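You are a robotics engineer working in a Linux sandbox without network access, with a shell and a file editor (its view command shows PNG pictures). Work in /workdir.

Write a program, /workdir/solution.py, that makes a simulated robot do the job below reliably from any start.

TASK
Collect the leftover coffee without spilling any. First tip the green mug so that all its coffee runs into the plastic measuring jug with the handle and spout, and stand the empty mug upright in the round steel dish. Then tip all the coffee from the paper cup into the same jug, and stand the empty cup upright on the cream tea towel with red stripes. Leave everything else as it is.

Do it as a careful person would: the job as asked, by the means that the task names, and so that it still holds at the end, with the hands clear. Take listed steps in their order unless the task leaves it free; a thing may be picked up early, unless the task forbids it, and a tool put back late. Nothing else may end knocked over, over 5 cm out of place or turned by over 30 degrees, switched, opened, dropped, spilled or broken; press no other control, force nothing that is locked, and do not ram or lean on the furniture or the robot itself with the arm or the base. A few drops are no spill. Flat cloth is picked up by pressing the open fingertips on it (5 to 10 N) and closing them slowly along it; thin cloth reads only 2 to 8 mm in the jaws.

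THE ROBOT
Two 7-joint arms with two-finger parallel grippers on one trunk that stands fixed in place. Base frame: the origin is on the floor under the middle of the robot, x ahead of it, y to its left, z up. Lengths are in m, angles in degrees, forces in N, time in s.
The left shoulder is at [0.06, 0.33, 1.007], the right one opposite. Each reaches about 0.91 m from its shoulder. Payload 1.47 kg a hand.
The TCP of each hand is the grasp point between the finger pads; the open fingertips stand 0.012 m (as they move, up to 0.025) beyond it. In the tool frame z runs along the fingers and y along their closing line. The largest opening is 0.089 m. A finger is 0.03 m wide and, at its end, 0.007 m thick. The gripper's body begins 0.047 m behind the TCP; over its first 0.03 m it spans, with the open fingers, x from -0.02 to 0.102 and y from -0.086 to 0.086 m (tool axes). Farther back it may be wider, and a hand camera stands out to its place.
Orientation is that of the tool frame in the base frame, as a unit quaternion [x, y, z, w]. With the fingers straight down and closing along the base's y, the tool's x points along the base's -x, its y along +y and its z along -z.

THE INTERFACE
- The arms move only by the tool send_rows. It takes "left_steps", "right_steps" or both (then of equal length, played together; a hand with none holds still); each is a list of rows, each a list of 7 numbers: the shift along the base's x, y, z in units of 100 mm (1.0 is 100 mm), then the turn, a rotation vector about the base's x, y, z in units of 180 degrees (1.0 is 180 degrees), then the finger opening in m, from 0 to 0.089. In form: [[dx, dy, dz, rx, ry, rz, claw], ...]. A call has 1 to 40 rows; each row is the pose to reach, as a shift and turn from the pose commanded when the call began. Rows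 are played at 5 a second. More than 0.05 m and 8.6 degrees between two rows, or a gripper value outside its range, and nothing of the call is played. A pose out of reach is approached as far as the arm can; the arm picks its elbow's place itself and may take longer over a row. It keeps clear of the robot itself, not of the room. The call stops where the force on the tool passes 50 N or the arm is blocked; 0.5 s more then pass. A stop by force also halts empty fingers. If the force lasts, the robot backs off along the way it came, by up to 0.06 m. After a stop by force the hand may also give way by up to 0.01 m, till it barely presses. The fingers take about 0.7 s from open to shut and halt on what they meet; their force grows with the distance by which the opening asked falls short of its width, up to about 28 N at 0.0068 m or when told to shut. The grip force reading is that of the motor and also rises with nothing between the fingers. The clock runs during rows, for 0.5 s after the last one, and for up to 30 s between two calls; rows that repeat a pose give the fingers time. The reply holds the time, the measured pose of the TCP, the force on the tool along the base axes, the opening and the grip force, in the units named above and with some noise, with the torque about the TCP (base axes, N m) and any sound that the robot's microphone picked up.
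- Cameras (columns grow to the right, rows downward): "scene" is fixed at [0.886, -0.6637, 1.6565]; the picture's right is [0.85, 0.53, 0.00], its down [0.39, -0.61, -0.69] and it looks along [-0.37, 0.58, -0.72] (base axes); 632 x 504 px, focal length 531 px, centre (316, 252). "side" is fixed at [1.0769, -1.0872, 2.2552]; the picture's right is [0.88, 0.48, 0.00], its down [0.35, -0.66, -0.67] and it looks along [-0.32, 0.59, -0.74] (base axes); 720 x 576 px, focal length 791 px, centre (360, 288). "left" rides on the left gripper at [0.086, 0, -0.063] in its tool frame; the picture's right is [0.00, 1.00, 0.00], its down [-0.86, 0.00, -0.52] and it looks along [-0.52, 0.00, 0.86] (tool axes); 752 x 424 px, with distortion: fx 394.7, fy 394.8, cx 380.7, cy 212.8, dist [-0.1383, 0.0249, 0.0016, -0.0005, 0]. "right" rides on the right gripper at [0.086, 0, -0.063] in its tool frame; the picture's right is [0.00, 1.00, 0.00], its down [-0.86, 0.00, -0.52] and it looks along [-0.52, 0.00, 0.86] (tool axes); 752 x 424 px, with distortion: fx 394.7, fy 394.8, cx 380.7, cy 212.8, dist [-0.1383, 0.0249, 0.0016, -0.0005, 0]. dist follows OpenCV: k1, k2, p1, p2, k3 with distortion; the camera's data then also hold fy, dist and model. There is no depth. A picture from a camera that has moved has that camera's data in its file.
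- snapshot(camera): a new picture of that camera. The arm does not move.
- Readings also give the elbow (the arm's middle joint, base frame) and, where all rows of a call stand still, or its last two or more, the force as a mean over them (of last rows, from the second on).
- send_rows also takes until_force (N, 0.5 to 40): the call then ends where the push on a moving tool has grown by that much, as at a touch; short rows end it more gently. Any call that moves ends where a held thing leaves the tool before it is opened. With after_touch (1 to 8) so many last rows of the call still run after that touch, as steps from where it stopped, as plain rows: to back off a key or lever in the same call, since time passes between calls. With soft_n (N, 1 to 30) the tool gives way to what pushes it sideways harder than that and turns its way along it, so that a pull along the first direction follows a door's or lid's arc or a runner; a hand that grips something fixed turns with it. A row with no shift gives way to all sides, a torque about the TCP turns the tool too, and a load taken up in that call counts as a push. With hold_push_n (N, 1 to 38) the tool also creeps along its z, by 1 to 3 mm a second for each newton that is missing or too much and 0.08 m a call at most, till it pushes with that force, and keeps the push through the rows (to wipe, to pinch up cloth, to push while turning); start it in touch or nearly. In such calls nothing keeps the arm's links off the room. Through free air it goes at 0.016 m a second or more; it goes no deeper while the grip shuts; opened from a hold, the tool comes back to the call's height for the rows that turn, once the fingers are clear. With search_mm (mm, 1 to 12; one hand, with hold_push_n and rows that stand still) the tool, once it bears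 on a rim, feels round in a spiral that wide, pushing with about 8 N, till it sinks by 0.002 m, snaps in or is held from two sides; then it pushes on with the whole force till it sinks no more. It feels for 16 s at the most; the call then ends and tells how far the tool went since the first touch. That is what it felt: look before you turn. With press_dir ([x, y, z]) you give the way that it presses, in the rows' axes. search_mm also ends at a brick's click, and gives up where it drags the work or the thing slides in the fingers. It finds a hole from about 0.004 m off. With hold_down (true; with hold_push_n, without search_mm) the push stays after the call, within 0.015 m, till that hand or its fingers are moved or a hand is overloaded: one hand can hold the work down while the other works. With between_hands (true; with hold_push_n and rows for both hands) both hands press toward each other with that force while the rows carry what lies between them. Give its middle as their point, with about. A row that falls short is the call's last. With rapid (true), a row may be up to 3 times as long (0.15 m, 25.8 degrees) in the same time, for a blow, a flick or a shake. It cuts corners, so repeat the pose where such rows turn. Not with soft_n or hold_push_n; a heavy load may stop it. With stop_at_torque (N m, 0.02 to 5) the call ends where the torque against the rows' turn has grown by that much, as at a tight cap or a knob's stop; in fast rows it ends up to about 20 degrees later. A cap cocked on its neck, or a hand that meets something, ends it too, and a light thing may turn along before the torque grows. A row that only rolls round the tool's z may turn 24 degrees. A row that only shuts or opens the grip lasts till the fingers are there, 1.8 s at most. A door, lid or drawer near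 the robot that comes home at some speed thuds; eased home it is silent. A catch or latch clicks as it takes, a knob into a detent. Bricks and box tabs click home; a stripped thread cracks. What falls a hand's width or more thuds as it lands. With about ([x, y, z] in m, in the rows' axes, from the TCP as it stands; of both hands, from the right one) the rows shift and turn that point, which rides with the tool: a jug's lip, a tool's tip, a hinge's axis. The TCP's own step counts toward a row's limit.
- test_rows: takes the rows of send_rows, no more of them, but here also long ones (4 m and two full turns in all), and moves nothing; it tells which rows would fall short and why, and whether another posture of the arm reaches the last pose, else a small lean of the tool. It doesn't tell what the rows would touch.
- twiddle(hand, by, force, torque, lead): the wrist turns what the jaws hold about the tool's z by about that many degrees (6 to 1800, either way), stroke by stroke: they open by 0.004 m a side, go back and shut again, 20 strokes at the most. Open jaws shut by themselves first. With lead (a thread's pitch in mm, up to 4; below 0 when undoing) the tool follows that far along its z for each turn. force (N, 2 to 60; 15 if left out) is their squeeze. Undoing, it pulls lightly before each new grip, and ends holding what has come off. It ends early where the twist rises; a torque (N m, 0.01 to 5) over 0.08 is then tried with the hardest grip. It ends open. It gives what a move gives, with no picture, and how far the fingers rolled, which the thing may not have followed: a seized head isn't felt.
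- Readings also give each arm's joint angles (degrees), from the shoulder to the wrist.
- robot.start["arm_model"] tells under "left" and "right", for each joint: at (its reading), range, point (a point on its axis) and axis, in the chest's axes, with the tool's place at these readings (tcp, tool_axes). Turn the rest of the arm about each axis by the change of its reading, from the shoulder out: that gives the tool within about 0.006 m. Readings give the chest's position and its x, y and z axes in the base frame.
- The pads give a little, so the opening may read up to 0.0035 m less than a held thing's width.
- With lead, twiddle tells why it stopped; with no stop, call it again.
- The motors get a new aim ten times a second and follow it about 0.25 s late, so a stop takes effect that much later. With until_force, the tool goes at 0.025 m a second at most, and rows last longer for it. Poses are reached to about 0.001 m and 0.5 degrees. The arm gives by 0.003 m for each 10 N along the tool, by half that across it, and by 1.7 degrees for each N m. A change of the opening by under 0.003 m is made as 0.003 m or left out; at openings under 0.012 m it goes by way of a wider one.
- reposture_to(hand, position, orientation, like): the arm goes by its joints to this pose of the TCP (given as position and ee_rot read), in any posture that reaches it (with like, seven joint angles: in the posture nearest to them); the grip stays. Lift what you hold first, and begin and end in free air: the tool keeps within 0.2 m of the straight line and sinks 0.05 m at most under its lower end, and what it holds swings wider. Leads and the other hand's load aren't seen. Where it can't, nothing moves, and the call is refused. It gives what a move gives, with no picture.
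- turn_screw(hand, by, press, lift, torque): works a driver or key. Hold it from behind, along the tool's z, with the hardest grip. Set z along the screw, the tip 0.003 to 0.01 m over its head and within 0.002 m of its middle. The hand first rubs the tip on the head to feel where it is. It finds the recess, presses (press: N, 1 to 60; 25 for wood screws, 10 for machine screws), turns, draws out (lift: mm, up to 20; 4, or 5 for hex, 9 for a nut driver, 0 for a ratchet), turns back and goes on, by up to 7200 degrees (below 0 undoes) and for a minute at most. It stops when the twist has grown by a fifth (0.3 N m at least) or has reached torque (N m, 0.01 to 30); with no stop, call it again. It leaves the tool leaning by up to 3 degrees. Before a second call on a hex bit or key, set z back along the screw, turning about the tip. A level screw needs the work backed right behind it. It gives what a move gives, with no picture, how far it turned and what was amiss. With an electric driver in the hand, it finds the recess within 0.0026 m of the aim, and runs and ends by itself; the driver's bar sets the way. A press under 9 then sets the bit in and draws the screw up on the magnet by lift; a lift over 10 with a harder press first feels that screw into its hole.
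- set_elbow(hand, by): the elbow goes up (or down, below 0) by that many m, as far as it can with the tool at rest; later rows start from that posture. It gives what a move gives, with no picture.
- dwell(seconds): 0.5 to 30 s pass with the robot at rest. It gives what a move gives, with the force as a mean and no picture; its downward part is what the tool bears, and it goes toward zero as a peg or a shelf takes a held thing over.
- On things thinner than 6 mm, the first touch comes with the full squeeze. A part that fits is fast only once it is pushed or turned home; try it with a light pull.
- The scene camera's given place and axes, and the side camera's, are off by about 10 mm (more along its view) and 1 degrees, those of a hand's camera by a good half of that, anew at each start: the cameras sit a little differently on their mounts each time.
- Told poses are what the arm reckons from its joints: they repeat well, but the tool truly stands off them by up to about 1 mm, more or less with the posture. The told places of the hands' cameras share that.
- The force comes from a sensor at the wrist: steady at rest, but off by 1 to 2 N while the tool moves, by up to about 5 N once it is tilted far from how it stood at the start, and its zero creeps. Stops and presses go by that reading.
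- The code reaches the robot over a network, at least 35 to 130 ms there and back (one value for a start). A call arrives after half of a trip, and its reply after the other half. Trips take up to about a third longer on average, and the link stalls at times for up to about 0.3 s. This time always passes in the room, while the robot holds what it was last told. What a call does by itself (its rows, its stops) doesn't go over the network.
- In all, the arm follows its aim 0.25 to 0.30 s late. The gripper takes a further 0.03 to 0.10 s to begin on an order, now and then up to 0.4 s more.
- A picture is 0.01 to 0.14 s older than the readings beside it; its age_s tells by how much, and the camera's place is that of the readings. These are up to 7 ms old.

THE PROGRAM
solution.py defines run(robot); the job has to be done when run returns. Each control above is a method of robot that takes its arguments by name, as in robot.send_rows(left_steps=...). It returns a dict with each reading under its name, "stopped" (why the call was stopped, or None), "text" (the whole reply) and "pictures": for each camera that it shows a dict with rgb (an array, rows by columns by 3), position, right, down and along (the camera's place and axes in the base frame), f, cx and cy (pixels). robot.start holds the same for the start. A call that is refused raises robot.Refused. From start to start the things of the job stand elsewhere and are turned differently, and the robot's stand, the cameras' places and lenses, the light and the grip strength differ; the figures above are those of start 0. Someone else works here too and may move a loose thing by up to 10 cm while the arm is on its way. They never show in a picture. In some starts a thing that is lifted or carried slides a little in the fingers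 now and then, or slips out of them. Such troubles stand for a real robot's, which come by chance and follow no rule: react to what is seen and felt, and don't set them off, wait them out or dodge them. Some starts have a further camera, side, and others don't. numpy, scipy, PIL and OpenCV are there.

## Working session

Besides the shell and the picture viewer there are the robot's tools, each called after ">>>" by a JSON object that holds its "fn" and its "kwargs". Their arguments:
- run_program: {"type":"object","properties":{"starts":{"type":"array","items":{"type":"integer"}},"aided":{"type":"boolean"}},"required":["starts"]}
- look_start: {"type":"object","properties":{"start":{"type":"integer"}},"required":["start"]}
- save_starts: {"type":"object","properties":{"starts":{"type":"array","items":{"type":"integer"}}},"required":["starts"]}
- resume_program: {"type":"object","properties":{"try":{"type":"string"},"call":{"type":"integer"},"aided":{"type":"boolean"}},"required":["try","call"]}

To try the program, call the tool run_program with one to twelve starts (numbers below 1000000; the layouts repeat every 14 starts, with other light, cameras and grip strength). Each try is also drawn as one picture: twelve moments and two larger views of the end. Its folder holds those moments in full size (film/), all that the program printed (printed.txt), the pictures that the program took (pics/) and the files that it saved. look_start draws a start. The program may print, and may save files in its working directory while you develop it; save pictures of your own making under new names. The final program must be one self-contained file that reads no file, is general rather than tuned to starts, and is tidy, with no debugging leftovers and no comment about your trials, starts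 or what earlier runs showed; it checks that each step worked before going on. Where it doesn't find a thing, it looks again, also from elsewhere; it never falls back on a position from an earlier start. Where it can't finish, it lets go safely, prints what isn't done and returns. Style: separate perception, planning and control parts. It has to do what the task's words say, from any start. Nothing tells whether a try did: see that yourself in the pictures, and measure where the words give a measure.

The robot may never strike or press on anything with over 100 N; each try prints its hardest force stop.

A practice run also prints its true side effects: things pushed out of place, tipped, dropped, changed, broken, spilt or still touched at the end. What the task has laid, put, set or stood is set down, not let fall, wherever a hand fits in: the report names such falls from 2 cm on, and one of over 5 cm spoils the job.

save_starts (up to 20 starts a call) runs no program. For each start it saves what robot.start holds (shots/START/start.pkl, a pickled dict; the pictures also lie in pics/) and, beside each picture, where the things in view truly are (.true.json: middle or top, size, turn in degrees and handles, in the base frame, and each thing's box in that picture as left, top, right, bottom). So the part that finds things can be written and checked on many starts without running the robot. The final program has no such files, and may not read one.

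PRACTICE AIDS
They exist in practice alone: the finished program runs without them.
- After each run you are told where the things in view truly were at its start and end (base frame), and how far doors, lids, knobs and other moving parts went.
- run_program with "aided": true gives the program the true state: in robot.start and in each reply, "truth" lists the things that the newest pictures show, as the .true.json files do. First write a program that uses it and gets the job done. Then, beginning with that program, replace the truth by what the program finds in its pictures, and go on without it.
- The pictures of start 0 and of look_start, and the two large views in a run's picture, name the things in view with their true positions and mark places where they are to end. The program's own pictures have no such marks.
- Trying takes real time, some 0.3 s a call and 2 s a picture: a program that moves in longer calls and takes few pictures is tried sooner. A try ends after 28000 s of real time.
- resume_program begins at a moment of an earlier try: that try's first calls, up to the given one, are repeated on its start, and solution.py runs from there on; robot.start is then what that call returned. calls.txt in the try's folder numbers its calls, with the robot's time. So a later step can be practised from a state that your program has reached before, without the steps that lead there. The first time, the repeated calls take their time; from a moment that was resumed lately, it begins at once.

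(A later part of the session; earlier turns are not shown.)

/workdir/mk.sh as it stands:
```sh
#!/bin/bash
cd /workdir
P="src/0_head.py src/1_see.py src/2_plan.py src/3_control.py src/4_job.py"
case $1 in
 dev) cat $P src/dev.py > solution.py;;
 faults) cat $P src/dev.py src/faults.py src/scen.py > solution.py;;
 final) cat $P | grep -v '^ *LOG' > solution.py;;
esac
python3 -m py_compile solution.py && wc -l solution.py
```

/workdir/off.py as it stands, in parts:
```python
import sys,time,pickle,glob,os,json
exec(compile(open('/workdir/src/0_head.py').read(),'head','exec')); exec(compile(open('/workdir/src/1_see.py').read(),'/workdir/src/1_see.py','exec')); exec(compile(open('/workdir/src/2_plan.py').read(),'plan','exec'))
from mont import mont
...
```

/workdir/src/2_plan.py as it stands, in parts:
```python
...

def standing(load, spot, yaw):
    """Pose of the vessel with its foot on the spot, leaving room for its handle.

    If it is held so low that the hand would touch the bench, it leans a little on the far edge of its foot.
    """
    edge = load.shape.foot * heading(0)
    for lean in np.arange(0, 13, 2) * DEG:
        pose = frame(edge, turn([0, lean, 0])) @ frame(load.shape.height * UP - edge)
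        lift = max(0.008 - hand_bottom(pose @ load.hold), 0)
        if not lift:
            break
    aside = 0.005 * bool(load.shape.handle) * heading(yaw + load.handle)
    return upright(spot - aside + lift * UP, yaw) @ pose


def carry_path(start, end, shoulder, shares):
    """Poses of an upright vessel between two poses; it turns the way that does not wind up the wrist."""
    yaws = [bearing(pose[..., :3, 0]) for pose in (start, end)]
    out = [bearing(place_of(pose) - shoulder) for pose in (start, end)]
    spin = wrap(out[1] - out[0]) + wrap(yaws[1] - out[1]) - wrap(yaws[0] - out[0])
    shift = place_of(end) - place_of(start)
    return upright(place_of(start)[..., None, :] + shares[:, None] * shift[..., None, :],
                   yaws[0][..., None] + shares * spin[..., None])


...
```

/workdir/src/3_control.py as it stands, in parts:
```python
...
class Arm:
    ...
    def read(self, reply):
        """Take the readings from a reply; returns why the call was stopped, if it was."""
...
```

```bash
cd /workdir && python3 - <<'E'
s=open('src/2_plan.py').read()
a=s.index('def standing('); b=s.index('def carry_path')
v=open('src_v2/2_plan.py').read()
old=v[v.index('def standing('):v.index('def carry_path')]
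open('src/2_plan.py','w').write(s[:a]+old+s[b:])
print(old)
E
cat src/3_control.py src/4_job.py
```

```text
def standing(load, spot, yaw):
    """Pose of the vessel with its foot on the spot, leaving room for its handle and for the hand under it."""
    aside = 0.005 * bool(load.shape.handle) * heading(yaw + load.handle)
    return upright(spot - aside + max(load.shape.height, 0.008 - hand_bottom(load.hold)) * UP, yaw)



# ======================================================================================
# Control
# ======================================================================================

OPEN = 0.089
LEAST_GRIP = 1.0            # N; resting fingers that stand apart read less when nothing is between them
ROW_TIME = 0.2
ROWS_PER_CALL = 40


class Mishap(Trouble):
    """Something went wrong with a vessel in the hand; after a look, the step may be tried again."""


class Arm:
    """Moves one arm and keeps its latest readings."""

    def __init__(self, robot, side):
        self.robot, self.side = robot, side
        self.kinematics = Kinematics(robot.start, side)
        self.opening, self.load = OPEN, None
        self.read(robot.start)

    def read(self, reply):
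        """Take the readings from a reply; returns why the call was stopped, if it was."""
        def reading(name):
            return np.asarray(reply[f"{self.side}_{name}"], float)
        self.tool = frame(reading("position"), Rotation.from_quat(reading("ee_rot")).as_matrix())
        self.joints = np.radians(reading("joint angles"))
        self.width, self.grip_force = reading("width"), reading("gripper_force")
        return reply.get("stopped")

    def spheres(self):
        return self.kinematics.spheres(self.joints[None])[0]

    def play(self, tools, **options):
        """Go through tool poses, one a row; returns whether the arm was stopped on the way."""
        for first in range(0, len(tools), ROWS_PER_CALL):
            part = tools[first:first + ROWS_PER_CALL]
            rows = np.c_[(place_of(part) - place_of(self.tool)) / 0.1, turn_between(self.tool, part) / np.pi,
                         np.full(len(part), self.opening)]
            stopped = self.read(self.robot.send_rows(**{f"{self.side}_steps": rows.tolist()}, **options))
            if self.load and "left the tool" in (stopped or ""):
                raise Mishap(f"the {self.load.shape.name} slipped in the fingers")
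            if stopped:
                return True
        return False

    def follow(self, tools):
        """Go through tool poses in free air."""
        self.play(tools)
        self.check_arrival(tools[-1])

    def way_to(self, goal):
        """The distance and the angle from the tool to a pose."""
        return np.array([length(place_of(goal) - place_of(self.tool)), length(turn_between(self.tool, goal))])

    def is_at(self, goal, distance, angle):
        return all(self.way_to(goal) < [distance, angle])

    def check_arrival(self, goal):
        if not self.is_at(goal, 0.008, 4 * DEG):
            raise (Mishap if self.load else Trouble)(f"the {self.side} arm did not get where it was sent")

    def rows_to(self, goal, speed, spin=25 * DEG):
        """How many rows it takes to the goal at these mean speeds."""
        distance, angle = self.way_to(goal)
        return int(max(distance / speed, angle / spin) / ROW_TIME) + 2

    def move(self, goal, speed=0.08):
        if not self.is_at(goal, 0.002, 1.5 * DEG):
            self.follow(glide(self.tool, goal, eased(self.rows_to(goal, speed))))

    def feel(self, goal, speed, force):
        """Go straight toward the goal till something pushes back; returns whether something did."""
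        return self.play(glide(self.tool, goal, even(self.rows_to(goal, speed))), until_force=force)

    def swing(self, goal, joints):
        """Go to the goal by the joints, ending in about the given posture; returns whether there was a way."""
        try:
            self.read(self.robot.reposture_to(
                hand=self.side, position=place_of(goal).tolist(),
                orientation=Rotation.from_matrix(goal[:3, :3]).as_quat().tolist(), like=np.degrees(joints).tolist()))
        except self.robot.Refused:
            return False
        self.check_arrival(goal)
        return True

    def set_fingers(self, opening):
        self.opening = float(opening)
        self.play(np.repeat(self.tool[None], 5, 0))

    def release(self):
        self.load = None
        self.set_fingers(OPEN)

    def rest(self, seconds):
        self.read(self.robot.dwell(seconds=seconds))


# ======================================================================================
# The job
# ======================================================================================

ATTEMPTS = 5
VESSELS = (MUG, JUG, CUP, DISH)
LOOK_TILTS = (30 * DEG, 55 * DEG)       # at these the jug and the hold are checked again
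EMPTY_TILT = 100 * DEG                  # beyond this a vessel's wall slopes down to its lip
FIRST_RETURN = 20 * DEG                 # this much of the way back is cut short, as the arm may be stretched
POUR_SPEED = 10 * DEG
RETURN_SPEED = 18 * DEG


def has_moved(before, after):
    return length(after.rim - before.rim) > SAME_PLACE or abs(wrap(after.yaw - before.yaw)) > 25 * DEG


class Job:
    """The steps of the task. Each looks before it acts, and plans anew when things have been moved."""

    def __init__(self, robot):
        self.robot = robot
        self.arms = [Arm(robot, side) for side in SIDES]
        self.eyes = Eyes(robot)
        self.world, self.views = None, []
        self.origins = {}
        self.emptied, self.placed = set(), set()

    def other(self, arm):
        return self.arms[arm is self.arms[0]]

    def carrier(self):
        """The arm that holds a vessel, if one does."""
        return next((arm for arm in self.arms if arm.load), None)

    def planner(self, arm):
        return Planner(arm.kinematics, arm.joints, self.world, self.other(arm).spheres())

    def free_height(self):
        return self.world.table + FREE_HEIGHT

    # ---- looking

    def aim_camera(self, arm, target, yaw, pitch, distance):
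        """Point a free hand's camera at the target; returns whether that was possible.

        The yaw counts toward the bench's middle, from that hand's side.
        """
        yaw *= -np.sign(arm.kinematics.shoulder[1])
        return any(arm.swing(*view) for view in self.planner(arm).choose_views(target, yaw, pitch, distance)[:3])

    def other_views(self, targets):
        """Take pictures of the targets from ever new places, with the hands that are empty."""
        for yaw, pitch in ((70, 45), (20, 65), (110, 60), (45, 30)):
            for target in targets:
                for arm in sorted(self.arms, key=lambda arm: length(arm.kinematics.shoulder - target)):
                    if not arm.load and self.aim_camera(arm, target, yaw * DEG, pitch * DEG, 0.5):
                        self.views = self.eyes.look(self.arms)
                        yield self.views
                        break

    def across_bench(self):
        return [at_height([0.55, y, 0], self.world.table) for y in (0.0, 0.35, -0.35)]

    def survey(self):
        """Look at the bench from several sides, correct the cameras' poses and find everything."""
        first = self.eyes.first_look(self.arms)
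        self.world = World(calibrate(first, min(arm.tool[2, 3] for arm in self.arms) - 0.4, 0.25))
        learn_wood(first, self.world.table)
        views = self.eyes.first_look(self.arms)
        for yaw, pitch, outward in ((50 * DEG, 65 * DEG, 1.0), (90 * DEG, 40 * DEG, 0.0)):
            for arm in self.arms:
                ahead = at_height(arm.kinematics.shoulder * [1, outward, 1] + [0.42, 0, 0], self.world.table)
                self.aim_camera(arm, ahead, yaw, pitch, 0.55)
            views += self.eyes.look(self.arms)
        self.world.table = calibrate(views, self.world.table, 0.06)
        self.update(views, VESSELS)
        self.find(*(shape for shape in VESSELS if shape not in self.world.things))
        self.find_towel(views)
        self.world.clutter = map_clutter(views, self.world)

    def update(self, views, shapes, anywhere=False):
        """Bring the standing vessels up to date with the pictures; returns the shapes that they show."""
        seen = set()
        for shape in shapes:
            thing = locate(shape, views, self.world, anywhere)
            if thing:
                self.world.things[shape] = thing
                seen.add(shape)
        return seen

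    def look(self):
        """Take pictures, and note how the load lies and where things stand; returns the shapes seen standing."""
        self.views = self.eyes.look(self.arms)
        if (arm := self.carrier()) and not self.check_hold(arm):
            raise Mishap(f"the {arm.load.shape.name} is neither seen nor felt in the fingers")
        return self.update(self.views, list(self.world.things))

    def own_view(self, arm):
        return next(view for view in self.views if view.camera.name == arm.side)

    def check_hold(self, arm):
        """Note how the load lies in the fingers; returns whether it is clearly seen or felt there."""
        floor_view = self.own_view(arm) if arm.load.shape in self.emptied else None
        load, fit = locate_in_hand(arm.load, arm.tool, arm.width, self.views, self.world, floor_view)
        if fit > FAINT_FIT:
            arm.load = load
        if opening_for(arm.load) < arm.opening - 0.003:     # a tapered vessel has slid to where it is slimmer
            arm.set_fingers(opening_for(arm.load))
        return fit > LEAST_FIT or arm.grip_force > LEAST_GRIP

    def confirm(self, *needed):
        """Look without moving; returns whether the needed vessels are seen and nothing has been moved."""
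        before = dict(self.world.things)
        seen = self.look()
        return seen >= set(needed) and not any(has_moved(before[shape], self.world.things[shape]) for shape in seen)

    def find(self, *needed):
        """Look till the needed vessels are seen, from elsewhere if need be. Empty hands must be in free air."""
        seen = self.look()
        missing = [shape for shape in needed if shape not in seen]
        if not missing:
            return
        known = [self.world.things[shape].rim for shape in missing if shape in self.world.things]
        for views in self.other_views(known or self.across_bench()):
            missing = [shape for shape in missing
                       if not self.update(views, [shape]) and not self.update(views, [shape], anywhere=True)]
            if not missing:
                return
        raise Trouble(f"cannot see the {' and the '.join(shape.name for shape in missing)} standing")

    def find_towel(self, views):
        more_views = self.other_views([target + [0.2, 0, 0] for target in self.across_bench()])
        while not (towel := locate_towel(views, self.world)):
            more = next(more_views, None)
            if not more:
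                raise Trouble("cannot see the tea towel")
            views = views + more
        self.world.towel = towel

    # ---- picking up

    def withdraw(self, arm, distance):
        """Take the open hand back from a vessel and up into free air."""
        arm.move(backed_off(arm.tool, distance), 0.04)
        arm.move(raised_to(arm.tool, max(self.free_height(), arm.tool[2, 3])))

    def choose_approach(self, shape):
        """The nearest arm that can deal with the vessel, with its approach; the other one is set to watch the jug."""
        thing = self.world.things[shape]
        way = np.array([thing.rim, self.world.things[DISH].rim if shape is MUG else place_of(self.world.towel.pose)])
        for arm in sorted(self.arms, key=lambda arm: length(way - arm.kinematics.shoulder).sum()):
            self.aim_camera(self.other(arm), self.world.things[JUG].rim, 90 * DEG, 35 * DEG, 0.45)
            try:
                return arm, *self.planner(arm).choose_grasp(thing, shape not in self.emptied)
            except Trouble as trouble:
                print(f"With the {arm.side} arm: {trouble}.")
        raise Trouble(f"neither arm can deal with the {shape.name}")

    def pick_up(self, shape):
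        """Take hold of the vessel, looking before each part of the approach; returns the arm that has it."""
        grip = GRIPS[shape]
        for _ in range(ATTEMPTS):
            arm, yaw, posture = self.choose_approach(shape)

            def grasp(distance):
                return backed_off(upright(self.world.things[shape].rim, yaw) @ grip.hold(), distance)

            if not arm.swing(raised_to(grasp(grip.standoff), self.free_height()), posture):
                self.aim_camera(arm, self.world.things[shape].rim, 0, 65 * DEG, 0.45)       # begin from elsewhere
            elif self.confirm(shape) and not arm.feel(grasp(grip.standoff), 0.025, 5) and self.confirm(shape):
                if not arm.feel(grasp(0), 0.025, 4) and self.confirm(shape) and self.close_on(arm, shape, yaw):
                    return arm
                self.withdraw(arm, grip.standoff)
            self.withdraw(arm, 0)
            self.find(shape)
        raise Trouble(f"could not get hold of the {shape.name}")

    def close_on(self, arm, shape, yaw):
        """Close the fingers on the vessel, if it stands between them, and lift it a little."""
        thing = self.world.things[shape]
        hold = np.linalg.inv(upright(thing.rim, yaw)) @ arm.tool
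        if length(place_of(hold) - place_of(GRIPS[shape].hold())) > 0.008:
            return False
        hold[1, 3] = 0          # the fingers centre it
        load = Load(shape, hold, thing.yaw - yaw)
        arm.set_fingers(opening_for(load))
        arm.load = load
        self.origins.setdefault(shape, at_height(thing.rim, self.world.table))
        del self.world.things[shape]
        arm.move(frame(0.012 * UP) @ arm.tool, 0.015)
        self.look()
        return True

    def raise_load(self, arm):
        """Bring the vessel upright to the height at which it is carried."""
        arm.move(self.planner(arm).raised(arm.load, arm.tool) @ arm.load.hold, 0.06)

    def carry(self, arm, goal):
        """Carry the upright vessel to a pose at that height."""
        self.raise_load(arm)
        rows = min(arm.rows_to(goal @ arm.load.hold, 0.07, 15 * DEG), ROWS_PER_CALL)
        path = carry_path(arm.load.pose(arm.tool), goal, arm.kinematics.shoulder, eased(rows))
        arm.follow(path @ arm.load.hold)

    # ---- pouring

    def pour(self, arm):
        """Carry the vessel over the jug and empty it there."""
        shape = arm.load.shape
        for _ in range(ATTEMPTS):
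            self.find(JUG)
            direction, slant = self.planner(arm).choose_pour(arm.load, arm.tool)
            self.carry(arm, pour_path(arm.load, self.world.things[JUG], direction, slant, np.zeros(1))[0])
            if self.tip_out(arm, direction, slant):
                self.emptied.add(shape)
                return
        raise Trouble(f"could not empty the {shape.name}")

    def tip_out(self, arm, direction, slant):
        """Tip the vessel while the jug is seen under its lip, and right it again; returns whether it ran dry."""
        def tilt():
            return arm.load.tilt(arm.tool)

        def tip(start, end, speed):
            """Returns whether the vessel got there without a mishap."""
            tilts = np.linspace(start, end, int(abs(end - start) / speed / ROW_TIME) + 2)
            path = pour_path(arm.load, jug, direction, slant, tilts) @ arm.load.hold
            try:
                arm.move(path[0], 0.025)
                arm.follow(path[1:])
            except Mishap as mishap:
                print(f"Righting it: {mishap}.")
                arm.rest(1.0)
                self.look()
                return False
            return True

        def has_run_dry():
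            arm.rest(2.5)
            self.look()
            return tilt() > EMPTY_TILT and not is_running(arm.load, arm.tool, slant, self.own_view(arm))

        jug, dry = self.world.things[JUG], False
        for next_tilt in (*LOOK_TILTS, FULL_TILT, FULL_TILT, FULL_TILT):
            if JUG not in self.look() or length(self.world.things[JUG].rim - jug.rim) > SAME_PLACE:
                break
            jug = self.world.things[JUG]
            if not tip(tilt(), next_tilt, POUR_SPEED):
                break
            dry = next_tilt == FULL_TILT and has_run_dry()
            if dry:
                break
        if not any(tip(max(tilt() - FIRST_RETURN, 0), 0.0, RETURN_SPEED) for _ in range(ATTEMPTS)):
            raise Trouble(f"could not right the {arm.load.shape.name}")
        return dry

    # ---- putting down

    def put_down(self, arm, destination):
        """Stand the vessel on one of the spots that destination() names, and let go of it."""
        shape, support = arm.load.shape, destination()[1]
        for _ in range(ATTEMPTS):
            self.find(*support)
            yaw, chosen = self.planner(arm).choose_set_down(arm.load, arm.tool, *destination())

            def goal(height=0.0):
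                spot = min((spot for spot, _ in destination()[0]), key=lambda spot: length(spot - chosen))
                return standing(arm.load, spot + height * UP, yaw)

            self.carry(arm, raised_to(goal(), self.planner(arm).carry_height(shape)))
            if not self.confirm(*support):
                continue
            arm.move(goal(0.045) @ arm.load.hold, 0.06)
            if self.confirm(*support) and self.touch_down(arm, goal):
                self.stand_clear(arm)
                return
            self.raise_load(arm)
        raise Trouble(f"could not stand the {shape.name} down")

    def touch_down(self, arm, goal):
        """Lower the vessel till it stands; returns whether it does so at about the expected height.

        A touch that comes a little early counts only when it is felt again at the same height.
        """
        soft = GRIPS[arm.load.shape].soft
        arm.move(goal(0.03) @ arm.load.hold, 0.04)
        for _ in range(3):
            height = arm.tool[2, 3]
            touched = arm.feel(goal(-0.003 if soft else -0.008) @ arm.load.hold, 0.01, 2.5)
            again = touched and arm.tool[2, 3] > height - 0.002
            self.look()
            if (soft or touched) and arm.load.pose(arm.tool)[2, 3] < goal(0.014 if again else 0.006)[2, 3]:
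                return True
        return False

    def stand_clear(self, arm):
        """Open the hand and take it away; the vessel is expected to stand below where it was held."""
        load, pose = arm.load, arm.load.pose(arm.tool)
        foot = pose[:3, 3] - load.shape.height * pose[:3, 2]
        self.world.things[load.shape] = Thing(load.shape, self.world.stand(load.shape, foot[None, :2])[0],
                                              bearing(pose[:3, 0]) + load.handle, LEAST_FIT)
        arm.release()
        self.withdraw(arm, GRIPS[load.shape].standoff)

    def recover(self, arm):
        """After a mishap: keep the vessel if it is still in the fingers, else take the hand away."""
        arm.rest(1.0)
        self.views = self.eyes.look(self.arms)
        if not self.check_hold(arm):
            self.stand_clear(arm)

    # ---- the whole

    def is_placed(self, shape):
        """Look whether the vessel stands upright where it belongs."""
        if shape is MUG:
            self.find(MUG, DISH)
            return length((self.world.things[MUG].rim - self.world.things[DISH].rim)[:2]) < DISH.rim - MUG.foot
        self.find(CUP)
        self.find_towel(self.views)
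        return self.world.towel.inset(self.world.things[CUP].rim) > CUP.foot

    def clear_away(self, shape):
        """Empty the vessel into the jug and stand it where it belongs."""
        for _ in range(ATTEMPTS):
            try:
                arm = self.carrier() or self.pick_up(shape)
                self.raise_load(arm)
                if shape not in self.emptied:
                    self.pour(arm)
                if shape is CUP:
                    self.find_towel(self.views)
                self.put_down(arm, lambda: self.planner(arm).destination(shape))
            except Mishap as mishap:
                print(f"Trying again: {mishap}.")
                self.recover(self.carrier())
            if not self.carrier() and self.is_placed(shape) and shape in self.emptied:
                self.placed.add(shape)
                return
        raise Trouble(f"the {shape.name} does not stay where it belongs")

    def carry_out(self):
        self.survey()
        self.clear_away(MUG)
        self.clear_away(CUP)
        self.placed.remove(MUG)
        if self.is_placed(MUG):
            self.placed.add(MUG)
        else:
            self.clear_away(MUG)

    def let_go(self):
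        """Stand a vessel that is still held back on the bench, and take the hands up."""
        for arm in self.arms:
            try:
                if arm.load:
                    origin = self.origins[arm.load.shape]
                    self.put_down(arm, lambda: self.planner(arm).spare_spots(origin))
                elif self.world:
                    self.withdraw(arm, 0)
            except (Trouble, self.robot.Refused) as trouble:
                print(f"The {arm.side} hand stays where it is: {trouble}.")

    def left_undone(self):
        return ([f"empty the {shape.name} into the jug" for shape in (MUG, CUP) if shape not in self.emptied]
                + [f"stand the {shape.name} {place}" for shape, place in ((MUG, "in the dish"), (CUP, "on the towel"))
                   if shape not in self.placed])


def run(robot):
    job = Job(robot)
    try:
        job.carry_out()
    except (Trouble, robot.Refused) as trouble:
        print(f"Stopped: {trouble}.")
        job.let_go()
    undone = job.left_undone()
    print(f"Not done: {'; '.join(undone)}." if undone else "Done.")
```

```bash
cd /workdir && cat src/1_see.py
```

```text
# ======================================================================================
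# Perception
# ======================================================================================

FLAT_CELL = 0.0015          # resolution of pictures laid flat on the bench for matching
SEARCH_STEP = 0.005
FARTHEST = 1.0              # vessels are sought up to this x, which is as far as the arms reach
FAINT_FIT = 0.28            # places a vessel that the fingers are known to hold
LEAST_FIT = 0.42            # confirms a vessel at its last place
CLEAR_FIT = 0.50            # finds it at a new place
GOOD_FIT = 0.62             # is trusted more than any earlier sighting
SAME_PLACE = 0.015
FAR = 9.0                   # the depth of a pixel that nothing covers
LOG = []
MOUNT_ERROR = np.array([0.015] * 3 + [1.4 * DEG] * 3)      # how far a camera may sit off its told pose


def bench_grid(cell, z):
    """The middle of each cell of the bench map, at a height."""
    x, y = (corner + cell * (np.arange(round(size / cell)) + 0.5) for corner, size in zip(BENCH_CORNER, BENCH_SIZE))
    return np.dstack([*np.meshgrid(x, y, indexing="ij"), np.full((len(x), len(y)), z)])


def mount_change(correction):
    return frame(correction[..., :3], turn(correction[..., 3:]))


class Camera:
    """What is learnt of one camera: how it truly sits on its mount, and the colour it gives the bench."""

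    def __init__(self, name):
        self.name, self.correction, self.wood = name, np.zeros(6), None


class View:
    """One picture, with its camera's geometry and what of the robot stands in the way."""

    def __init__(self, camera, picture, arms):
        self.camera, self.rgb = camera, np.ascontiguousarray(picture["rgb"][..., :3])
        axes = np.array([picture["right"], picture["down"], picture["along"]]).T
        self.told = frame(picture["position"], Rotation.from_matrix(axes).as_matrix())
        self.focal = np.array([picture["f"], picture.get("fy", picture["f"])])
        self.centre = np.array([picture["cx"], picture["cy"]], float)
        self.distortion = np.array(picture.get("dist", np.zeros(5)), float)
        self.robot = np.vstack([arm.spheres() for arm in arms])
        self.loads = {arm.load.shape: arm.load.pose(arm.tool) for arm in arms if arm.load}
        self.pose = self.told @ mount_change(camera.correction)
        self.edge_maps = {}

    def project(self, points):
        """Pixels and depths of points."""
        local = (points - place_of(self.pose)) @ self.pose[:3, :3]
        x, y = (local[..., k] / np.maximum(local[..., 2], 1e-3) for k in (0, 1))
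        k1, k2, p1, p2, k3 = self.distortion
        if self.distortion.any():
            r2 = np.minimum(x * x + y * y, 2.5)
            gain = 1 + r2 * (k1 + r2 * (k2 + r2 * k3)) + 2 * np.clip(p1 * y + p2 * x, -0.1, 0.1)
            x, y = x * gain + p2 * r2, y * gain + p1 * r2
        return np.stack([x, y], -1) * self.focal + self.centre, local[..., 2]

    def rays(self, pixels):
        """Lines of sight in the camera's own axes."""
        matrix = np.array([[self.focal[0], 0, self.centre[0]], [0, self.focal[1], self.centre[1]], [0, 0, 1]])
        flat = cv2.undistortPointsIter(pixels.reshape(-1, 1, 2), matrix, self.distortion, None, None, (3, 30, 1e-9))
        return np.c_[flat.reshape(-1, 2), np.ones(len(flat))]

    @staticmethod
    def sample(image, pixels, level=0):
        """Values of an image, which may be a pyramid level, at pixels (n, m, 2); zero outside."""
        pixels = np.clip(pixels / 2 ** level, -9, 9999).astype(np.float32)
        return in_parts(lambda part: cv2.remap(image, part, None, cv2.INTER_LINEAR), pixels, 30000)

    def edges(self, level):
        """Edge direction as a doubled angle, with length near 1 on clear edges and 0 on plain ground."""
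        if level not in self.edge_maps:
            image = np.log(self.rgb.astype(np.float32) + 25)
            for _ in range(level):
                image = cv2.pyrDown(image)
            image = cv2.GaussianBlur(image, (0, 0), 0.7)
            image += 1.5 * (image - image.mean(2, keepdims=True))       # colour tells more than shade
            gx, gy = (cv2.Sobel(image, cv2.CV_32F, *axis, scale=1 / 8) for axis in ((1, 0), (0, 1)))
            xx, yy, xy = (gx * gx).mean(2), (gy * gy).mean(2), (gx * gy).mean(2)
            self.edge_maps[level] = np.dstack([xx - yy, 2 * xy]) / (xx + yy + 0.03 ** 2)[..., None]
        return self.edge_maps[level]

    def tints(self):
        """Red over green, green over blue, and brightness, as logarithms."""
        red, green, blue = cv2.split(np.log(cv2.GaussianBlur(self.rgb, (0, 0), 1).astype(np.float32) + 8))
        return np.dstack([red - green, green - blue, green])

    @cached_property
    def colours(self):
        """Masks of the colours that matter, judged against the bench's wood."""
        red, yellow, light = cv2.split(self.tints() - self.camera.wood)
        plain = np.abs(red - yellow) < 0.2
        masks = {"green": (red < -0.3) & (yellow > 0.1),
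                 "red": (red - yellow > 0.14) & (red < 0.6) & (light > -0.9),
                 "grey": plain & (red + yellow < -0.12),
                 "pale": plain & (red + yellow < -0.12) & (light > -0.7),
                 "wood": plain & (red + yellow >= -0.12) & (red + yellow < 0.5) & (light > -0.7)}
        return {name: mask * np.uint8(255) for name, mask in masks.items()}

    def cover(self, bodies):
        """For each pixel, the depth of the nearest of the convex bodies, each given by points."""
        nearest = np.full(self.rgb.shape[:2], FAR, np.float32)
        for pixels, depth in sorted(map(self.project, bodies), key=lambda body: -body[1].mean()):
            if depth.min() > 0.015:
                cv2.fillConvexPoly(nearest, cv2.convexHull(np.round(pixels).astype(np.int32)), float(depth.mean()))
        return nearest

    def blockers(self, things=(), but=None):
        """For each pixel, the depth beyond which the robot, its loads or the things hide the rest."""
        vessels = {thing.shape: frame(thing.rim) for thing in things} | self.loads
        return self.cover([ball[:3] + ball[3] * RING @ self.pose[:3, :3].T for ball in self.robot]
                          + [apply(pose, shape.hull()) for shape, pose in vessels.items() if shape is not but])

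    def shows(self, pixels, depth, blockers):
        return (depth > 0.02) & (depth < self.sample(blockers, pixels))

    def colour_at(self, points, colour, blockers):
        """Whether points (n, m, 3) are seen to have the colour, and whether they are seen at all."""
        pixels, depth = self.project(points)
        shown = self.shows(pixels, depth, blockers)
        return np.array([self.sample(self.colours[colour], pixels) / 255 * shown, shown])


class Eyes:
    """Takes pictures, and keeps what is learnt of the cameras."""

    def __init__(self, robot):
        self.robot = robot
        self.cameras = {name: Camera(name) for name in robot.start["pictures"]}

    def first_look(self, arms):
        return [View(self.cameras[name], picture, arms) for name, picture in self.robot.start["pictures"].items()]

    def look(self, arms):
        return [View(camera, self.robot.snapshot(camera=name)["pictures"][name], arms)
                for name, camera in self.cameras.items()]


# ---- correcting the cameras' poses by the grain of the bench

def landmarks(view, table):
    """Distinct spots of the bench: their places, lines of sight and descriptors."""
    grey, blockers = cv2.cvtColor(view.rgb, cv2.COLOR_RGB2GRAY), view.blockers()
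    places, descriptors = [], []
    for strip in np.array_split(bench_grid(FLAT_CELL, table), 4, axis=1):
        pixels, depth = view.project(strip)
        clear = cv2.erode(view.shows(pixels, depth, blockers).astype(np.uint8), np.ones((11, 11)))
        spots, found = cv2.SIFT_create(1000, contrastThreshold=0.012).detectAndCompute(view.sample(grey, pixels), clear)
        places += [strip[0, 0] + FLAT_CELL * np.array([spot.pt[1], spot.pt[0], 0]) for spot in spots]
        descriptors += list(found) if spots else []
    if len(places) < 20:
        return None
    places, descriptors = np.array(places), np.array(descriptors)
    return places[:, :2], view.rays(view.project(places)[0]), descriptors / length(descriptors)[:, None]


def common_spots(marks, other_marks, reach):
    """Lines of sight from two views to the same spots, which all lie in one plane; or None."""
    (places, rays, descriptors), (other_places, other_rays, other_descriptors) = marks, other_marks

    def partners(own):
        unlike = 1 - descriptors[own] @ other_descriptors.T + (cdist(places[own], other_places) > reach)
        best, second = np.partition(unlike, 1, axis=1)[:, :2].T
        return np.c_[own, unlike.argmin(1)][best < 0.6 * np.minimum(second, 0.4)]

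    own, partner = in_parts(partners, np.arange(len(places)), 200).T
    if len(own) < 20:
        return None
    agree = cv2.findHomography(1000 * places[own], 1000 * other_places[partner], cv2.RANSAC, 1.5)[1]
    if agree is None or agree.sum() < 18:
        return None
    keep = np.flatnonzero(agree)[::max(1, agree.sum() // 50)]
    return rays[own[keep]], other_rays[partner[keep]]


def calibrate(views, table, reach):
    """Correct the cameras so that all views agree on the bench top; returns its height.

    The table height is a first guess, and reach is how far a spot may seem to lie off with it.
    """
    cameras = list(dict.fromkeys(view.camera for view in views))
    marks = [landmarks(view, table) for view in views]
    pairs = [(i, j, spots) for i in range(len(views)) for j in range(i)
             if marks[i] and marks[j] and length(place_of(views[i].told - views[j].told)) > 0.01
             and (spots := common_spots(marks[i], marks[j], reach))]
    if not pairs:
        raise Trouble("cannot see the bench")
    seen_in = np.concatenate([np.tile([i, j], (len(spots[0]), 1)) for i, j, spots in pairs])
    rays = np.concatenate([np.stack(spots, 1) for _, _, spots in pairs])
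    told, owner = np.array([view.told for view in views]), [cameras.index(view.camera) for view in views]

    def misfit(unknowns, tolerance):
        corrections = unknowns[1:].reshape(-1, 6)
        poses = (told @ mount_change(corrections)[owner])[seen_in]
        sight = (poses[..., :3, :3] @ rays[..., None])[..., 0]
        sight *= ((unknowns[0] - poses[..., 2, 3]) / sight[..., 2])[..., None]
        hits = place_of(poses) + sight
        angles = (hits[:, 0, :2] - hits[:, 1, :2]) / length(sight).mean(1, keepdims=True) / tolerance
        return np.r_[(angles / np.sqrt(1 + length(angles)[:, None])).ravel(), (corrections / MOUNT_ERROR).ravel()]

    unknowns = np.r_[table, np.ravel([camera.correction for camera in cameras])]
    for tolerance in (0.02, 0.001):
        unknowns = least_squares(misfit, unknowns, x_scale=0.01, max_nfev=40, args=(tolerance,)).x
    for camera, correction in zip(cameras, unknowns[1:].reshape(-1, 6)):
        camera.correction = correction
    for view in views:
        view.pose = view.told @ mount_change(view.camera.correction)
    return unknowns[0]


def learn_wood(views, table):
    """Note the colour that each camera gives the bench, which is mostly bare."""
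    for view in views:
        pixels, depth = view.project(bench_grid(MAP_CELL, table))
        view.camera.wood = np.median(view.sample(view.tints(), pixels)[view.shows(pixels, depth, view.blockers())], 0)


# ---- finding vessels by their outlines

def outline(shape, poses, eye):
    """The edges that a vessel shows to an eye, as lines (poses, lines, points, 3) in the base frame."""
    local = ((eye - place_of(poses))[:, None] @ poses[:, :3, :3])[:, 0]
    cone = shape.rim + (shape.rim - shape.foot) * local[:, 2] / shape.height
    half = np.arccos(np.clip(cone / np.maximum(length(local[:, :2]), 1e-6), -1, 1))[:, None, None]
    run, level = np.linspace(0, 1, 9), np.zeros(9)
    walls = np.array([(level + sign, run * shape.height) for sign in (-1, 1)]
                     + [(sign * run, level + shape.height) for sign in (-1, 1)]
                     + [(2 * run - 1, level + depth) for depth in shape.bands])
    angles = np.concatenate([half * walls[:, 0], 0 * half + (np.arange(4)[:, None] + run) * np.pi / 2], 1)
    depths = np.concatenate([walls[:, 1] * (np.abs(np.cos(half)) < 1), np.zeros((len(poses), 4, 9))], 1)
    points = shape.radius(depths)[..., None] * heading(bearing(local)[:, None, None] + angles) - depths[..., None] * UP
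    return apply(poses, points.reshape(len(poses), -1, 3)).reshape(points.shape)


def edge_support(view, lines, blockers, step):
    """For each set of lines: how well the picture's edges run along them, and how much of them is in view.

    The edges are taken as coarse as it suits a search in such steps.
    """
    pixels, depth = view.project(lines)
    stride = step * view.focal[0] / max(np.median(length(lines[:, 0, 0] - place_of(view.pose))), 0.05)
    level = int(np.clip(np.ceil(np.log2(stride / 2.6)), 0, 4))
    run = np.diff(pixels, axis=2).reshape(len(lines), -1, 2)
    middle = ((pixels[:, :, 1:] + pixels[:, :, :-1]) / 2).reshape(run.shape)
    size = length(run) + 1e-6
    shown = view.shows(middle, depth[:, :, 1:].reshape(size.shape), blockers)
    edge = view.sample(view.edges(level), middle, level)
    along = (edge[..., 0] * (run[..., 1] ** 2 - run[..., 0] ** 2) - edge[..., 1] * 2 * run[..., 0] * run[..., 1]) / size
    return np.array([(along * shown).sum(1), (size * shown).sum(1)]) / size.sum(1)


def outline_score(shape, poses, sights, step):
    """How well the vessel fits the pictures at each pose, from about 0 by chance to 1."""
    def score(part):
        fit, shown = sum(edge_support(view, outline(shape, part, place_of(view.pose)), blockers, step)
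                         for view, blockers in sights)
        return fit / (shown + 0.3)

    return in_parts(score, poses, 500)


def climb(score, start, steps):
    """Improve a guess on ever finer lattices; returns it with its score."""
    for step in steps:
        tries = start + step * lattice(*[2] * len(start))
        scores = score(tries, step)
        start = tries[scores.argmax()]
    return start, scores.max()


def search(score, guesses, steps):
    """Improve the four best guesses that lie apart; returns the winner with its score."""
    scores, found = in_parts(lambda part: score(part, steps[0]), guesses, 5000), []
    for _ in range(4):
        start = guesses[scores.argmax()]
        scores = np.where(length(guesses - start) < 3.5 * steps[0], -1, scores)
        found.append(climb(score, start, steps[1:]))
    return max(found, key=lambda result: result[1])


def colour_share(shape, rims, sights):
    """How much of a vessel standing at each place would have its colour: a green wall, or a plain inside."""
    found = np.zeros((2, len(rims)))
    for view, blockers in sights:
        if shape is MUG:
            toward = place_of(view.pose) - rims
            wall = shape.rim * heading(bearing(toward)[:, None] + [-0.6, 0, 0.6]) - shape.height / 2 * UP
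            sideways = length(toward[:, :2]) / length(toward)
            found += view.colour_at(rims[:, None] + wall, "green", blockers).sum(2) * sideways
        else:
            mouth = rims[:, None] + 0.5 * shape.rim * RING[::3]
            found += view.colour_at(mouth, "grey" if shape is CUP else "pale", blockers).sum(2)
    return found[0] / (found[1] + 0.5)


def handle_direction(thing, sights):
    """Where the handle points: where its colour shows beside the body, or its edges. In doubt it has stayed."""
    colour, by_colour, by_edges = ("green", 1.0, 0.0) if thing.shape is MUG else ("pale", 0.15, 6.0)
    yaws = np.arange(-180, 180, 3) * DEG
    out, depth = np.transpose(thing.shape.handle)
    handles = thing.rim + out[:, None] * heading(yaws)[:, None] - depth[:, None] * UP
    flanks = np.stack([handles + aside * heading(yaws + np.pi / 2)[:, None] for aside in (-0.008, 0.008)], 1)
    score = 3.0 * np.exp(-(wrap(yaws - thing.yaw) / (8 * DEG)) ** 2) * (thing.fit > 0)
    for view, blockers in sights:
        body = view.cover([thing.rim + thing.shape.hull() * [1.15, 1.15, 1]])
        own, wood = (view.colour_at(handles, name, blockers * (body == FAR))[0].sum(1) for name in (colour, "wood"))
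        fit, shown = edge_support(view, flanks, np.minimum(blockers, body), 0.002)
        score += by_colour * own - wood + by_edges * (fit - 0.2 * shown)
    return yaws[sum(np.roll(score, k) * (3 - abs(k)) for k in range(-2, 3)).argmax()]


def locate(shape, views, world, anywhere=False):
    """The vessel where it stands now, or None. It is sought near its last place, or else anywhere."""
    last = world.things.get(shape)
    others = [thing for thing in world.things.values() if thing is not last]
    sights = [(view, view.blockers([thing for thing in others if thing.shape is not DISH], shape)) for view in views]

    def near_last(places, distance):
        return length(places - last.rim[:2]) < distance if last else False

    def score(places, step):
        return outline_score(shape, frame(world.stand(shape, places)), sights, step) + 0.06 * near_last(places, 0.008)

    if last and not anywhere:
        places = last.rim[:2] + SEARCH_STEP * lattice(26, 26)
    else:
        places = bench_grid(SEARCH_STEP, 0)[..., :2].reshape(-1, 2)
        places = places[places[:, 0] < FARTHEST]
    for other in others:
        if {shape, other.shape} != {MUG, DISH}:
            places = places[length(places - other.rim[:2]) > shape.foot + other.shape.foot]
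    places = places[(colour_share(shape, world.stand(shape, places), sights) > 0.33) | near_last(places, SAME_PLACE)]
    if not len(places):
        return None
    place, fit = search(score, places, (SEARCH_STEP, 0.002, 0.0007))
    LOG.append(fit)
    if fit < (LEAST_FIT if near_last(place, SAME_PLACE) else CLEAR_FIT):
        return None
    if near_last(place, SAME_PLACE) and fit < min(last.fit, GOOD_FIT):
        return last
    thing = replace(last or Thing(shape, None), rim=world.stand(shape, place[None])[0])
    return replace(thing, fit=fit, yaw=handle_direction(thing, sights) if shape.handle else 0.0)


def locate_in_hand(load, tool, width, views, world, floor_view=None):
    """The load as it lies in the fingers now, and how well that fits. It can slide on the pads and turn between them.

    The floor view looks into the vessel when it is empty; the floor's place under the rim tells how it leans.
    """
    shape = load.shape
    sights = [(view, view.blockers(world.things.values(), shape)) for view in views]
    floor = shape.dark_floor * heading(np.linspace(0, 2 * np.pi, 25)) - (shape.height - shape.floor) * UP

    def holds(slips):
        """A slip is a shift, and a turn given as an arc."""
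        return load.slid(slips[..., :3], slips[..., 3] / 0.05)

    def score(slips, step):
        poses = tool @ np.linalg.inv(holds(slips))
        unsqueezed = 2 * shape.radius(-load.hold[2, 3] - slips[:, 2] - 0.01)
        poses[:, :3, 1] *= np.minimum(width / unsqueezed, 1)[:, None]
        fit = outline_score(shape, poses, sights, step)
        if floor_view and shape.dark_floor:
            lines, fingers = apply(poses, floor)[:, None], floor_view.blockers(but=shape)
            fit *= 0.5 + 0.6 * edge_support(floor_view, lines, fingers, step)[0]
        return fit - 3 * length(slips)

    def best_slip(step):
        return search(score, step * lattice(6, 0, 8, 6), (step, step / 2.5, 0.0005))

    slip, fit = best_slip(0.003)
    if fit < LEAST_FIT:         # it may have slid farther
        slip, fit = max((slip, fit), best_slip(0.006), key=lambda result: result[1])
    LOG.append(fit)
    return replace(load, hold=holds(slip)), fit


def is_running(load, tool, lip, view):
    """Whether the hand's own camera sees coffee on the inner wall at the lip, as a dark streak."""
    depths = np.linspace(0.008, 0.028, 9)[:, None]
    around = lip * np.array([0.0, 1.0])[:, None, None] + np.linspace(-8, 8, 3)[:, None] * DEG
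    wall = 0.85 * load.shape.radius(depths) * heading(around) - depths * UP
    pixels, _ = view.project(apply(load.pose(tool), wall.reshape(2, -1, 3)))
    clean, wet = np.median(view.sample(view.tints(), pixels), 1)
    LOG.append(wet[2] - clean[2])
    return wet[2] < clean[2] - 0.8


# ---- the towel and the rest of the bench

def locate_towel(views, world):
    """The towel, by its two bands of red stripes, or None."""
    cell = MAP_CELL / 4
    grid = bench_grid(cell, world.table)
    red, seen = sum(view.colour_at(grid, "red", view.blockers(world.things.values())) for view in views)
    evidence = cv2.GaussianBlur(((red - 0.2 * seen) / (seen + 0.1)).astype(np.float32), (0, 0), 3)
    bands = TOWEL_HALF * [(along, across, 0) for across in (-1, 1) for along in np.linspace(-1, 1, 22)]

    def pose(guess):
        """A guess is x, y and the direction of the stripes, as an arc."""
        return upright(at_height(guess, world.table + TOWEL_THICKNESS), guess[..., 2] / 0.2)

    def score(guesses, _=None):
        cells = (apply(pose(guesses), bands)[..., :2] - BENCH_CORNER) / cell - 0.5
        redness = View.sample(evidence, cells[..., ::-1]).reshape(len(guesses), 2, -1).mean(2)
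        return redness.mean(1) + redness.min(1)

    guesses = [*(BENCH_CORNER + BENCH_SIZE / 2), 0] + 0.02 * lattice(20, 35, 16)
    best, fit = search(score, guesses, (0.02, 0.01, 0.005, 0.002))
    LOG.append(fit)
    if fit < 0.45:
        return None
    if world.towel:
        last = [*world.towel.pose[:2, 3], 0.2 * bearing(world.towel.pose[:3, 0])]
        if score(np.array([last])) > 0.85 * fit:
            return world.towel
    return Towel(pose(best))


def map_clutter(views, world):
    """For each cell of the bench, the height above which some camera sees past to bare wood or the towel."""
    ground = bench_grid(MAP_CELL, world.table)
    levels = np.arange(0, 0.2, 0.015)
    free = np.zeros((len(levels), *ground.shape[:2]), bool)
    for view in views:
        eye, blockers = place_of(view.pose), view.blockers(world.things.values())
        for k, level in enumerate(levels):
            behind = eye + (ground + level * UP - eye) / (1 - level / (eye[2] - world.table))
            wood, shown = view.colour_at(behind, "wood", blockers)
            free[k] |= np.maximum(wood, shown * (world.towel.inset(behind) > -TOWEL_HEM)) > 0.5
    heights = np.where(free.any(0), levels[free.argmax(0)], levels[-1]).astype(np.float32)
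    for thing in world.things.values():
        heights[length((ground - thing.rim)[..., :2]) < thing.shape.rim + 0.04] = 0
    return cv2.dilate(cv2.medianBlur(heights, 3), np.ones((5, 5)))
```

```bash
cd /workdir && ./mk.sh final && grep -n "LOG\|trace\|pickle\|open(" solution.py; awk 'length>120' solution.py | wc -l; python3 -m pyflakes solution.py 2>&1 | head; cp solution.py cand_v3.py; rm -rf src_v3; cp -r src src_v3; diff good_v2.py solution.py; ls runs | tail -5
```

```text
1522 solution.py
0
python3.13: No module named pyflakes
84a85,91
>     def tilt(self, tool):
>         return np.arccos(min(self.pose(tool)[2, 2], 1))
> 
>     def slid(self, shift, angle):
>         """The hold after a shift along the vessel's axes and a turn about the fingers' closing line."""
>         return frame(place_of(self.hold) + shift, turn(np.multiply.outer(angle, [0, 1, 0])) @ self.hold[:3, :3])
> 
212a220
> FAINT_FIT = 0.28            # places a vessel that the fingers are known to hold
551c559
<     """The load as it lies in the fingers now, or None. It can slide on the pads and turn between them.
---
>     """The load as it lies in the fingers now, and how well that fits. It can slide on the pads and turn between them.
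560,561c568,569
<         """Slips are shifts along the vessel's axes and a turn about the closing line, as an arc."""
<         return frame(place_of(load.hold) + slips[..., :3], turn(slips[..., 3:] / 0.05 * [0, 1, 0]) @ load.hold[:3, :3])
---
>         """A slip is a shift, and a turn given as an arc."""
>         return load.slid(slips[..., :3], slips[..., 3] / 0.05)
573,577c581,587
<     for step, least_fit in ((0.003, LEAST_FIT), (0.006, 0.28)):
<         slip, fit = search(score, step * lattice(6, 0, 8, 6), (step, step / 2.5, 0.0005))
<         if fit > least_fit:
<             return replace(load, hold=holds(slip))
<     return None
---
>     def best_slip(step):
>         return search(score, step * lattice(6, 0, 8, 6), (step, step / 2.5, 0.0005))
> 
>     slip, fit = best_slip(0.003)
>     if fit < LEAST_FIT:         # it may have slid farther
>         slip, fit = max((slip, fit), best_slip(0.006), key=lambda result: result[1])
>     return replace(load, hold=holds(slip)), fit
663a674
> SAG = 15 * DEG              # a vessel may turn this far between the fingers while it is tipped
947c958,961
<         options.cost += cost + self.follow_loaded(options, load, paths, (JUG,))[1]
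---
>         tipped, tipping_cost = self.follow_loaded(options, load, paths, (JUG,))
>         options.cost += cost + tipping_cost
>         for sag in (-SAG, SAG):
>             options.cost += 4 * (self.kinematics.approach(tipped, paths[:, -1] @ load.slid(0, sag), 6)[1] > 0.002)
1034a1049
> LEAST_GRIP = 1.0            # N; resting fingers that stand apart read less when nothing is between them
1039,1040c1054,1055
< class Slipped(Trouble):
<     """The fingers seem to have lost their vessel."""
---
> class Mishap(Trouble):
>     """Something went wrong with a vessel in the hand; after a look, the step may be tried again."""
1057c1072,1073
<         self.joints, self.width = np.radians(reading("joint angles")), reading("width")
---
>         self.joints = np.radians(reading("joint angles"))
>         self.width, self.grip_force = reading("width"), reading("gripper_force")
1071c1087
<                 raise Slipped(f"the {self.load.shape.name} slipped in the fingers")
---
>                 raise Mishap(f"the {self.load.shape.name} slipped in the fingers")
1090c1106
<             raise Trouble(f"the {self.side} arm did not get where it was sent")
---
>             raise (Mishap if self.load else Trouble)(f"the {self.side} arm did not get where it was sent")
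1135a1152
> FIRST_RETURN = 20 * DEG                 # this much of the way back is cut short, as the arm may be stretched
1221,1222c1238,1239
<         if self.carrier():
<             self.check_hold(self.carrier())
---
>         if (arm := self.carrier()) and not self.check_hold(arm):
>             raise Mishap(f"the {arm.load.shape.name} is neither seen nor felt in the fingers")
1228a1246
>         """Note how the load lies in the fingers; returns whether it is clearly seen or felt there."""
1230,1233c1248,1250
<         load = locate_in_hand(arm.load, arm.tool, arm.width, self.views, self.world, floor_view)
<         if not load and arm.width < arm.opening + 0.004:
<             raise Slipped(f"the {arm.load.shape.name} is not seen in the fingers")
<         arm.load = load or arm.load
---
>         load, fit = locate_in_hand(arm.load, arm.tool, arm.width, self.views, self.world, floor_view)
>         if fit > FAINT_FIT:
>             arm.load = load
1235a1253
>         return fit > LEAST_FIT or arm.grip_force > LEAST_GRIP
1305c1323
<         """Close the fingers on the vessel, if it stands between them, and raise it."""
---
>         """Close the fingers on the vessel, if it stands between them, and lift it a little."""
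1318d1335
<         self.raise_load(arm)
1347a1365,1367
>         def tilt():
>             return arm.load.tilt(arm.tool)
> 
1348a1369
>             """Returns whether the vessel got there without a mishap."""
1351,1352c1372,1380
<             arm.move(path[0], 0.04)
<             arm.follow(path[1:])
---
>             try:
>                 arm.move(path[0], 0.025)
>                 arm.follow(path[1:])
>             except Mishap as mishap:
>                 print(f"Righting it: {mishap}.")
>                 arm.rest(1.0)
>                 self.look()
>                 return False
>             return True
1357,1358c1385
<             return (arm.load.pose(arm.tool)[2, 2] < np.cos(EMPTY_TILT)
<                     and not is_running(arm.load, arm.tool, slant, self.own_view(arm)))
---
>             return tilt() > EMPTY_TILT and not is_running(arm.load, arm.tool, slant, self.own_view(arm))
1360c1387
<         jug, tilt, dry = self.world.things[JUG], 0.0, False
---
>         jug, dry = self.world.things[JUG], False
1365,1367c1392,1394
<             tip(tilt, next_tilt, POUR_SPEED)
<             tilt = next_tilt
<             dry = tilt == FULL_TILT and has_run_dry()
---
>             if not tip(tilt(), next_tilt, POUR_SPEED):
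>                 break
>             dry = next_tilt == FULL_TILT and has_run_dry()
1370c1397,1398
<         tip(tilt, 0.0, RETURN_SPEED)
---
>         if not any(tip(max(tilt() - FIRST_RETURN, 0), 0.0, RETURN_SPEED) for _ in range(ATTEMPTS)):
>             raise Trouble(f"could not right the {arm.load.shape.name}")
1422c1450
<         """After a slip: go on with the vessel if it is still seen in the fingers, else let it stand."""
---
>         """After a mishap: keep the vessel if it is still in the fingers, else take the hand away."""
1425,1429c1453
<         try:
<             self.check_hold(arm)
<             arm.move(frame(CARRY_GAP * UP) @ arm.tool, 0.04)
<             self.raise_load(arm)
<         except Slipped:
---
>         if not self.check_hold(arm):
1447a1472
>                 self.raise_load(arm)
1453,1454c1478,1479
<             except Slipped as trouble:
<                 print(f"Trying again: {trouble}.")
---
>             except Mishap as mishap:
>                 print(f"Trying again: {mishap}.")
022_start166
023_start157
023_start163
023_start164
023_start166
```

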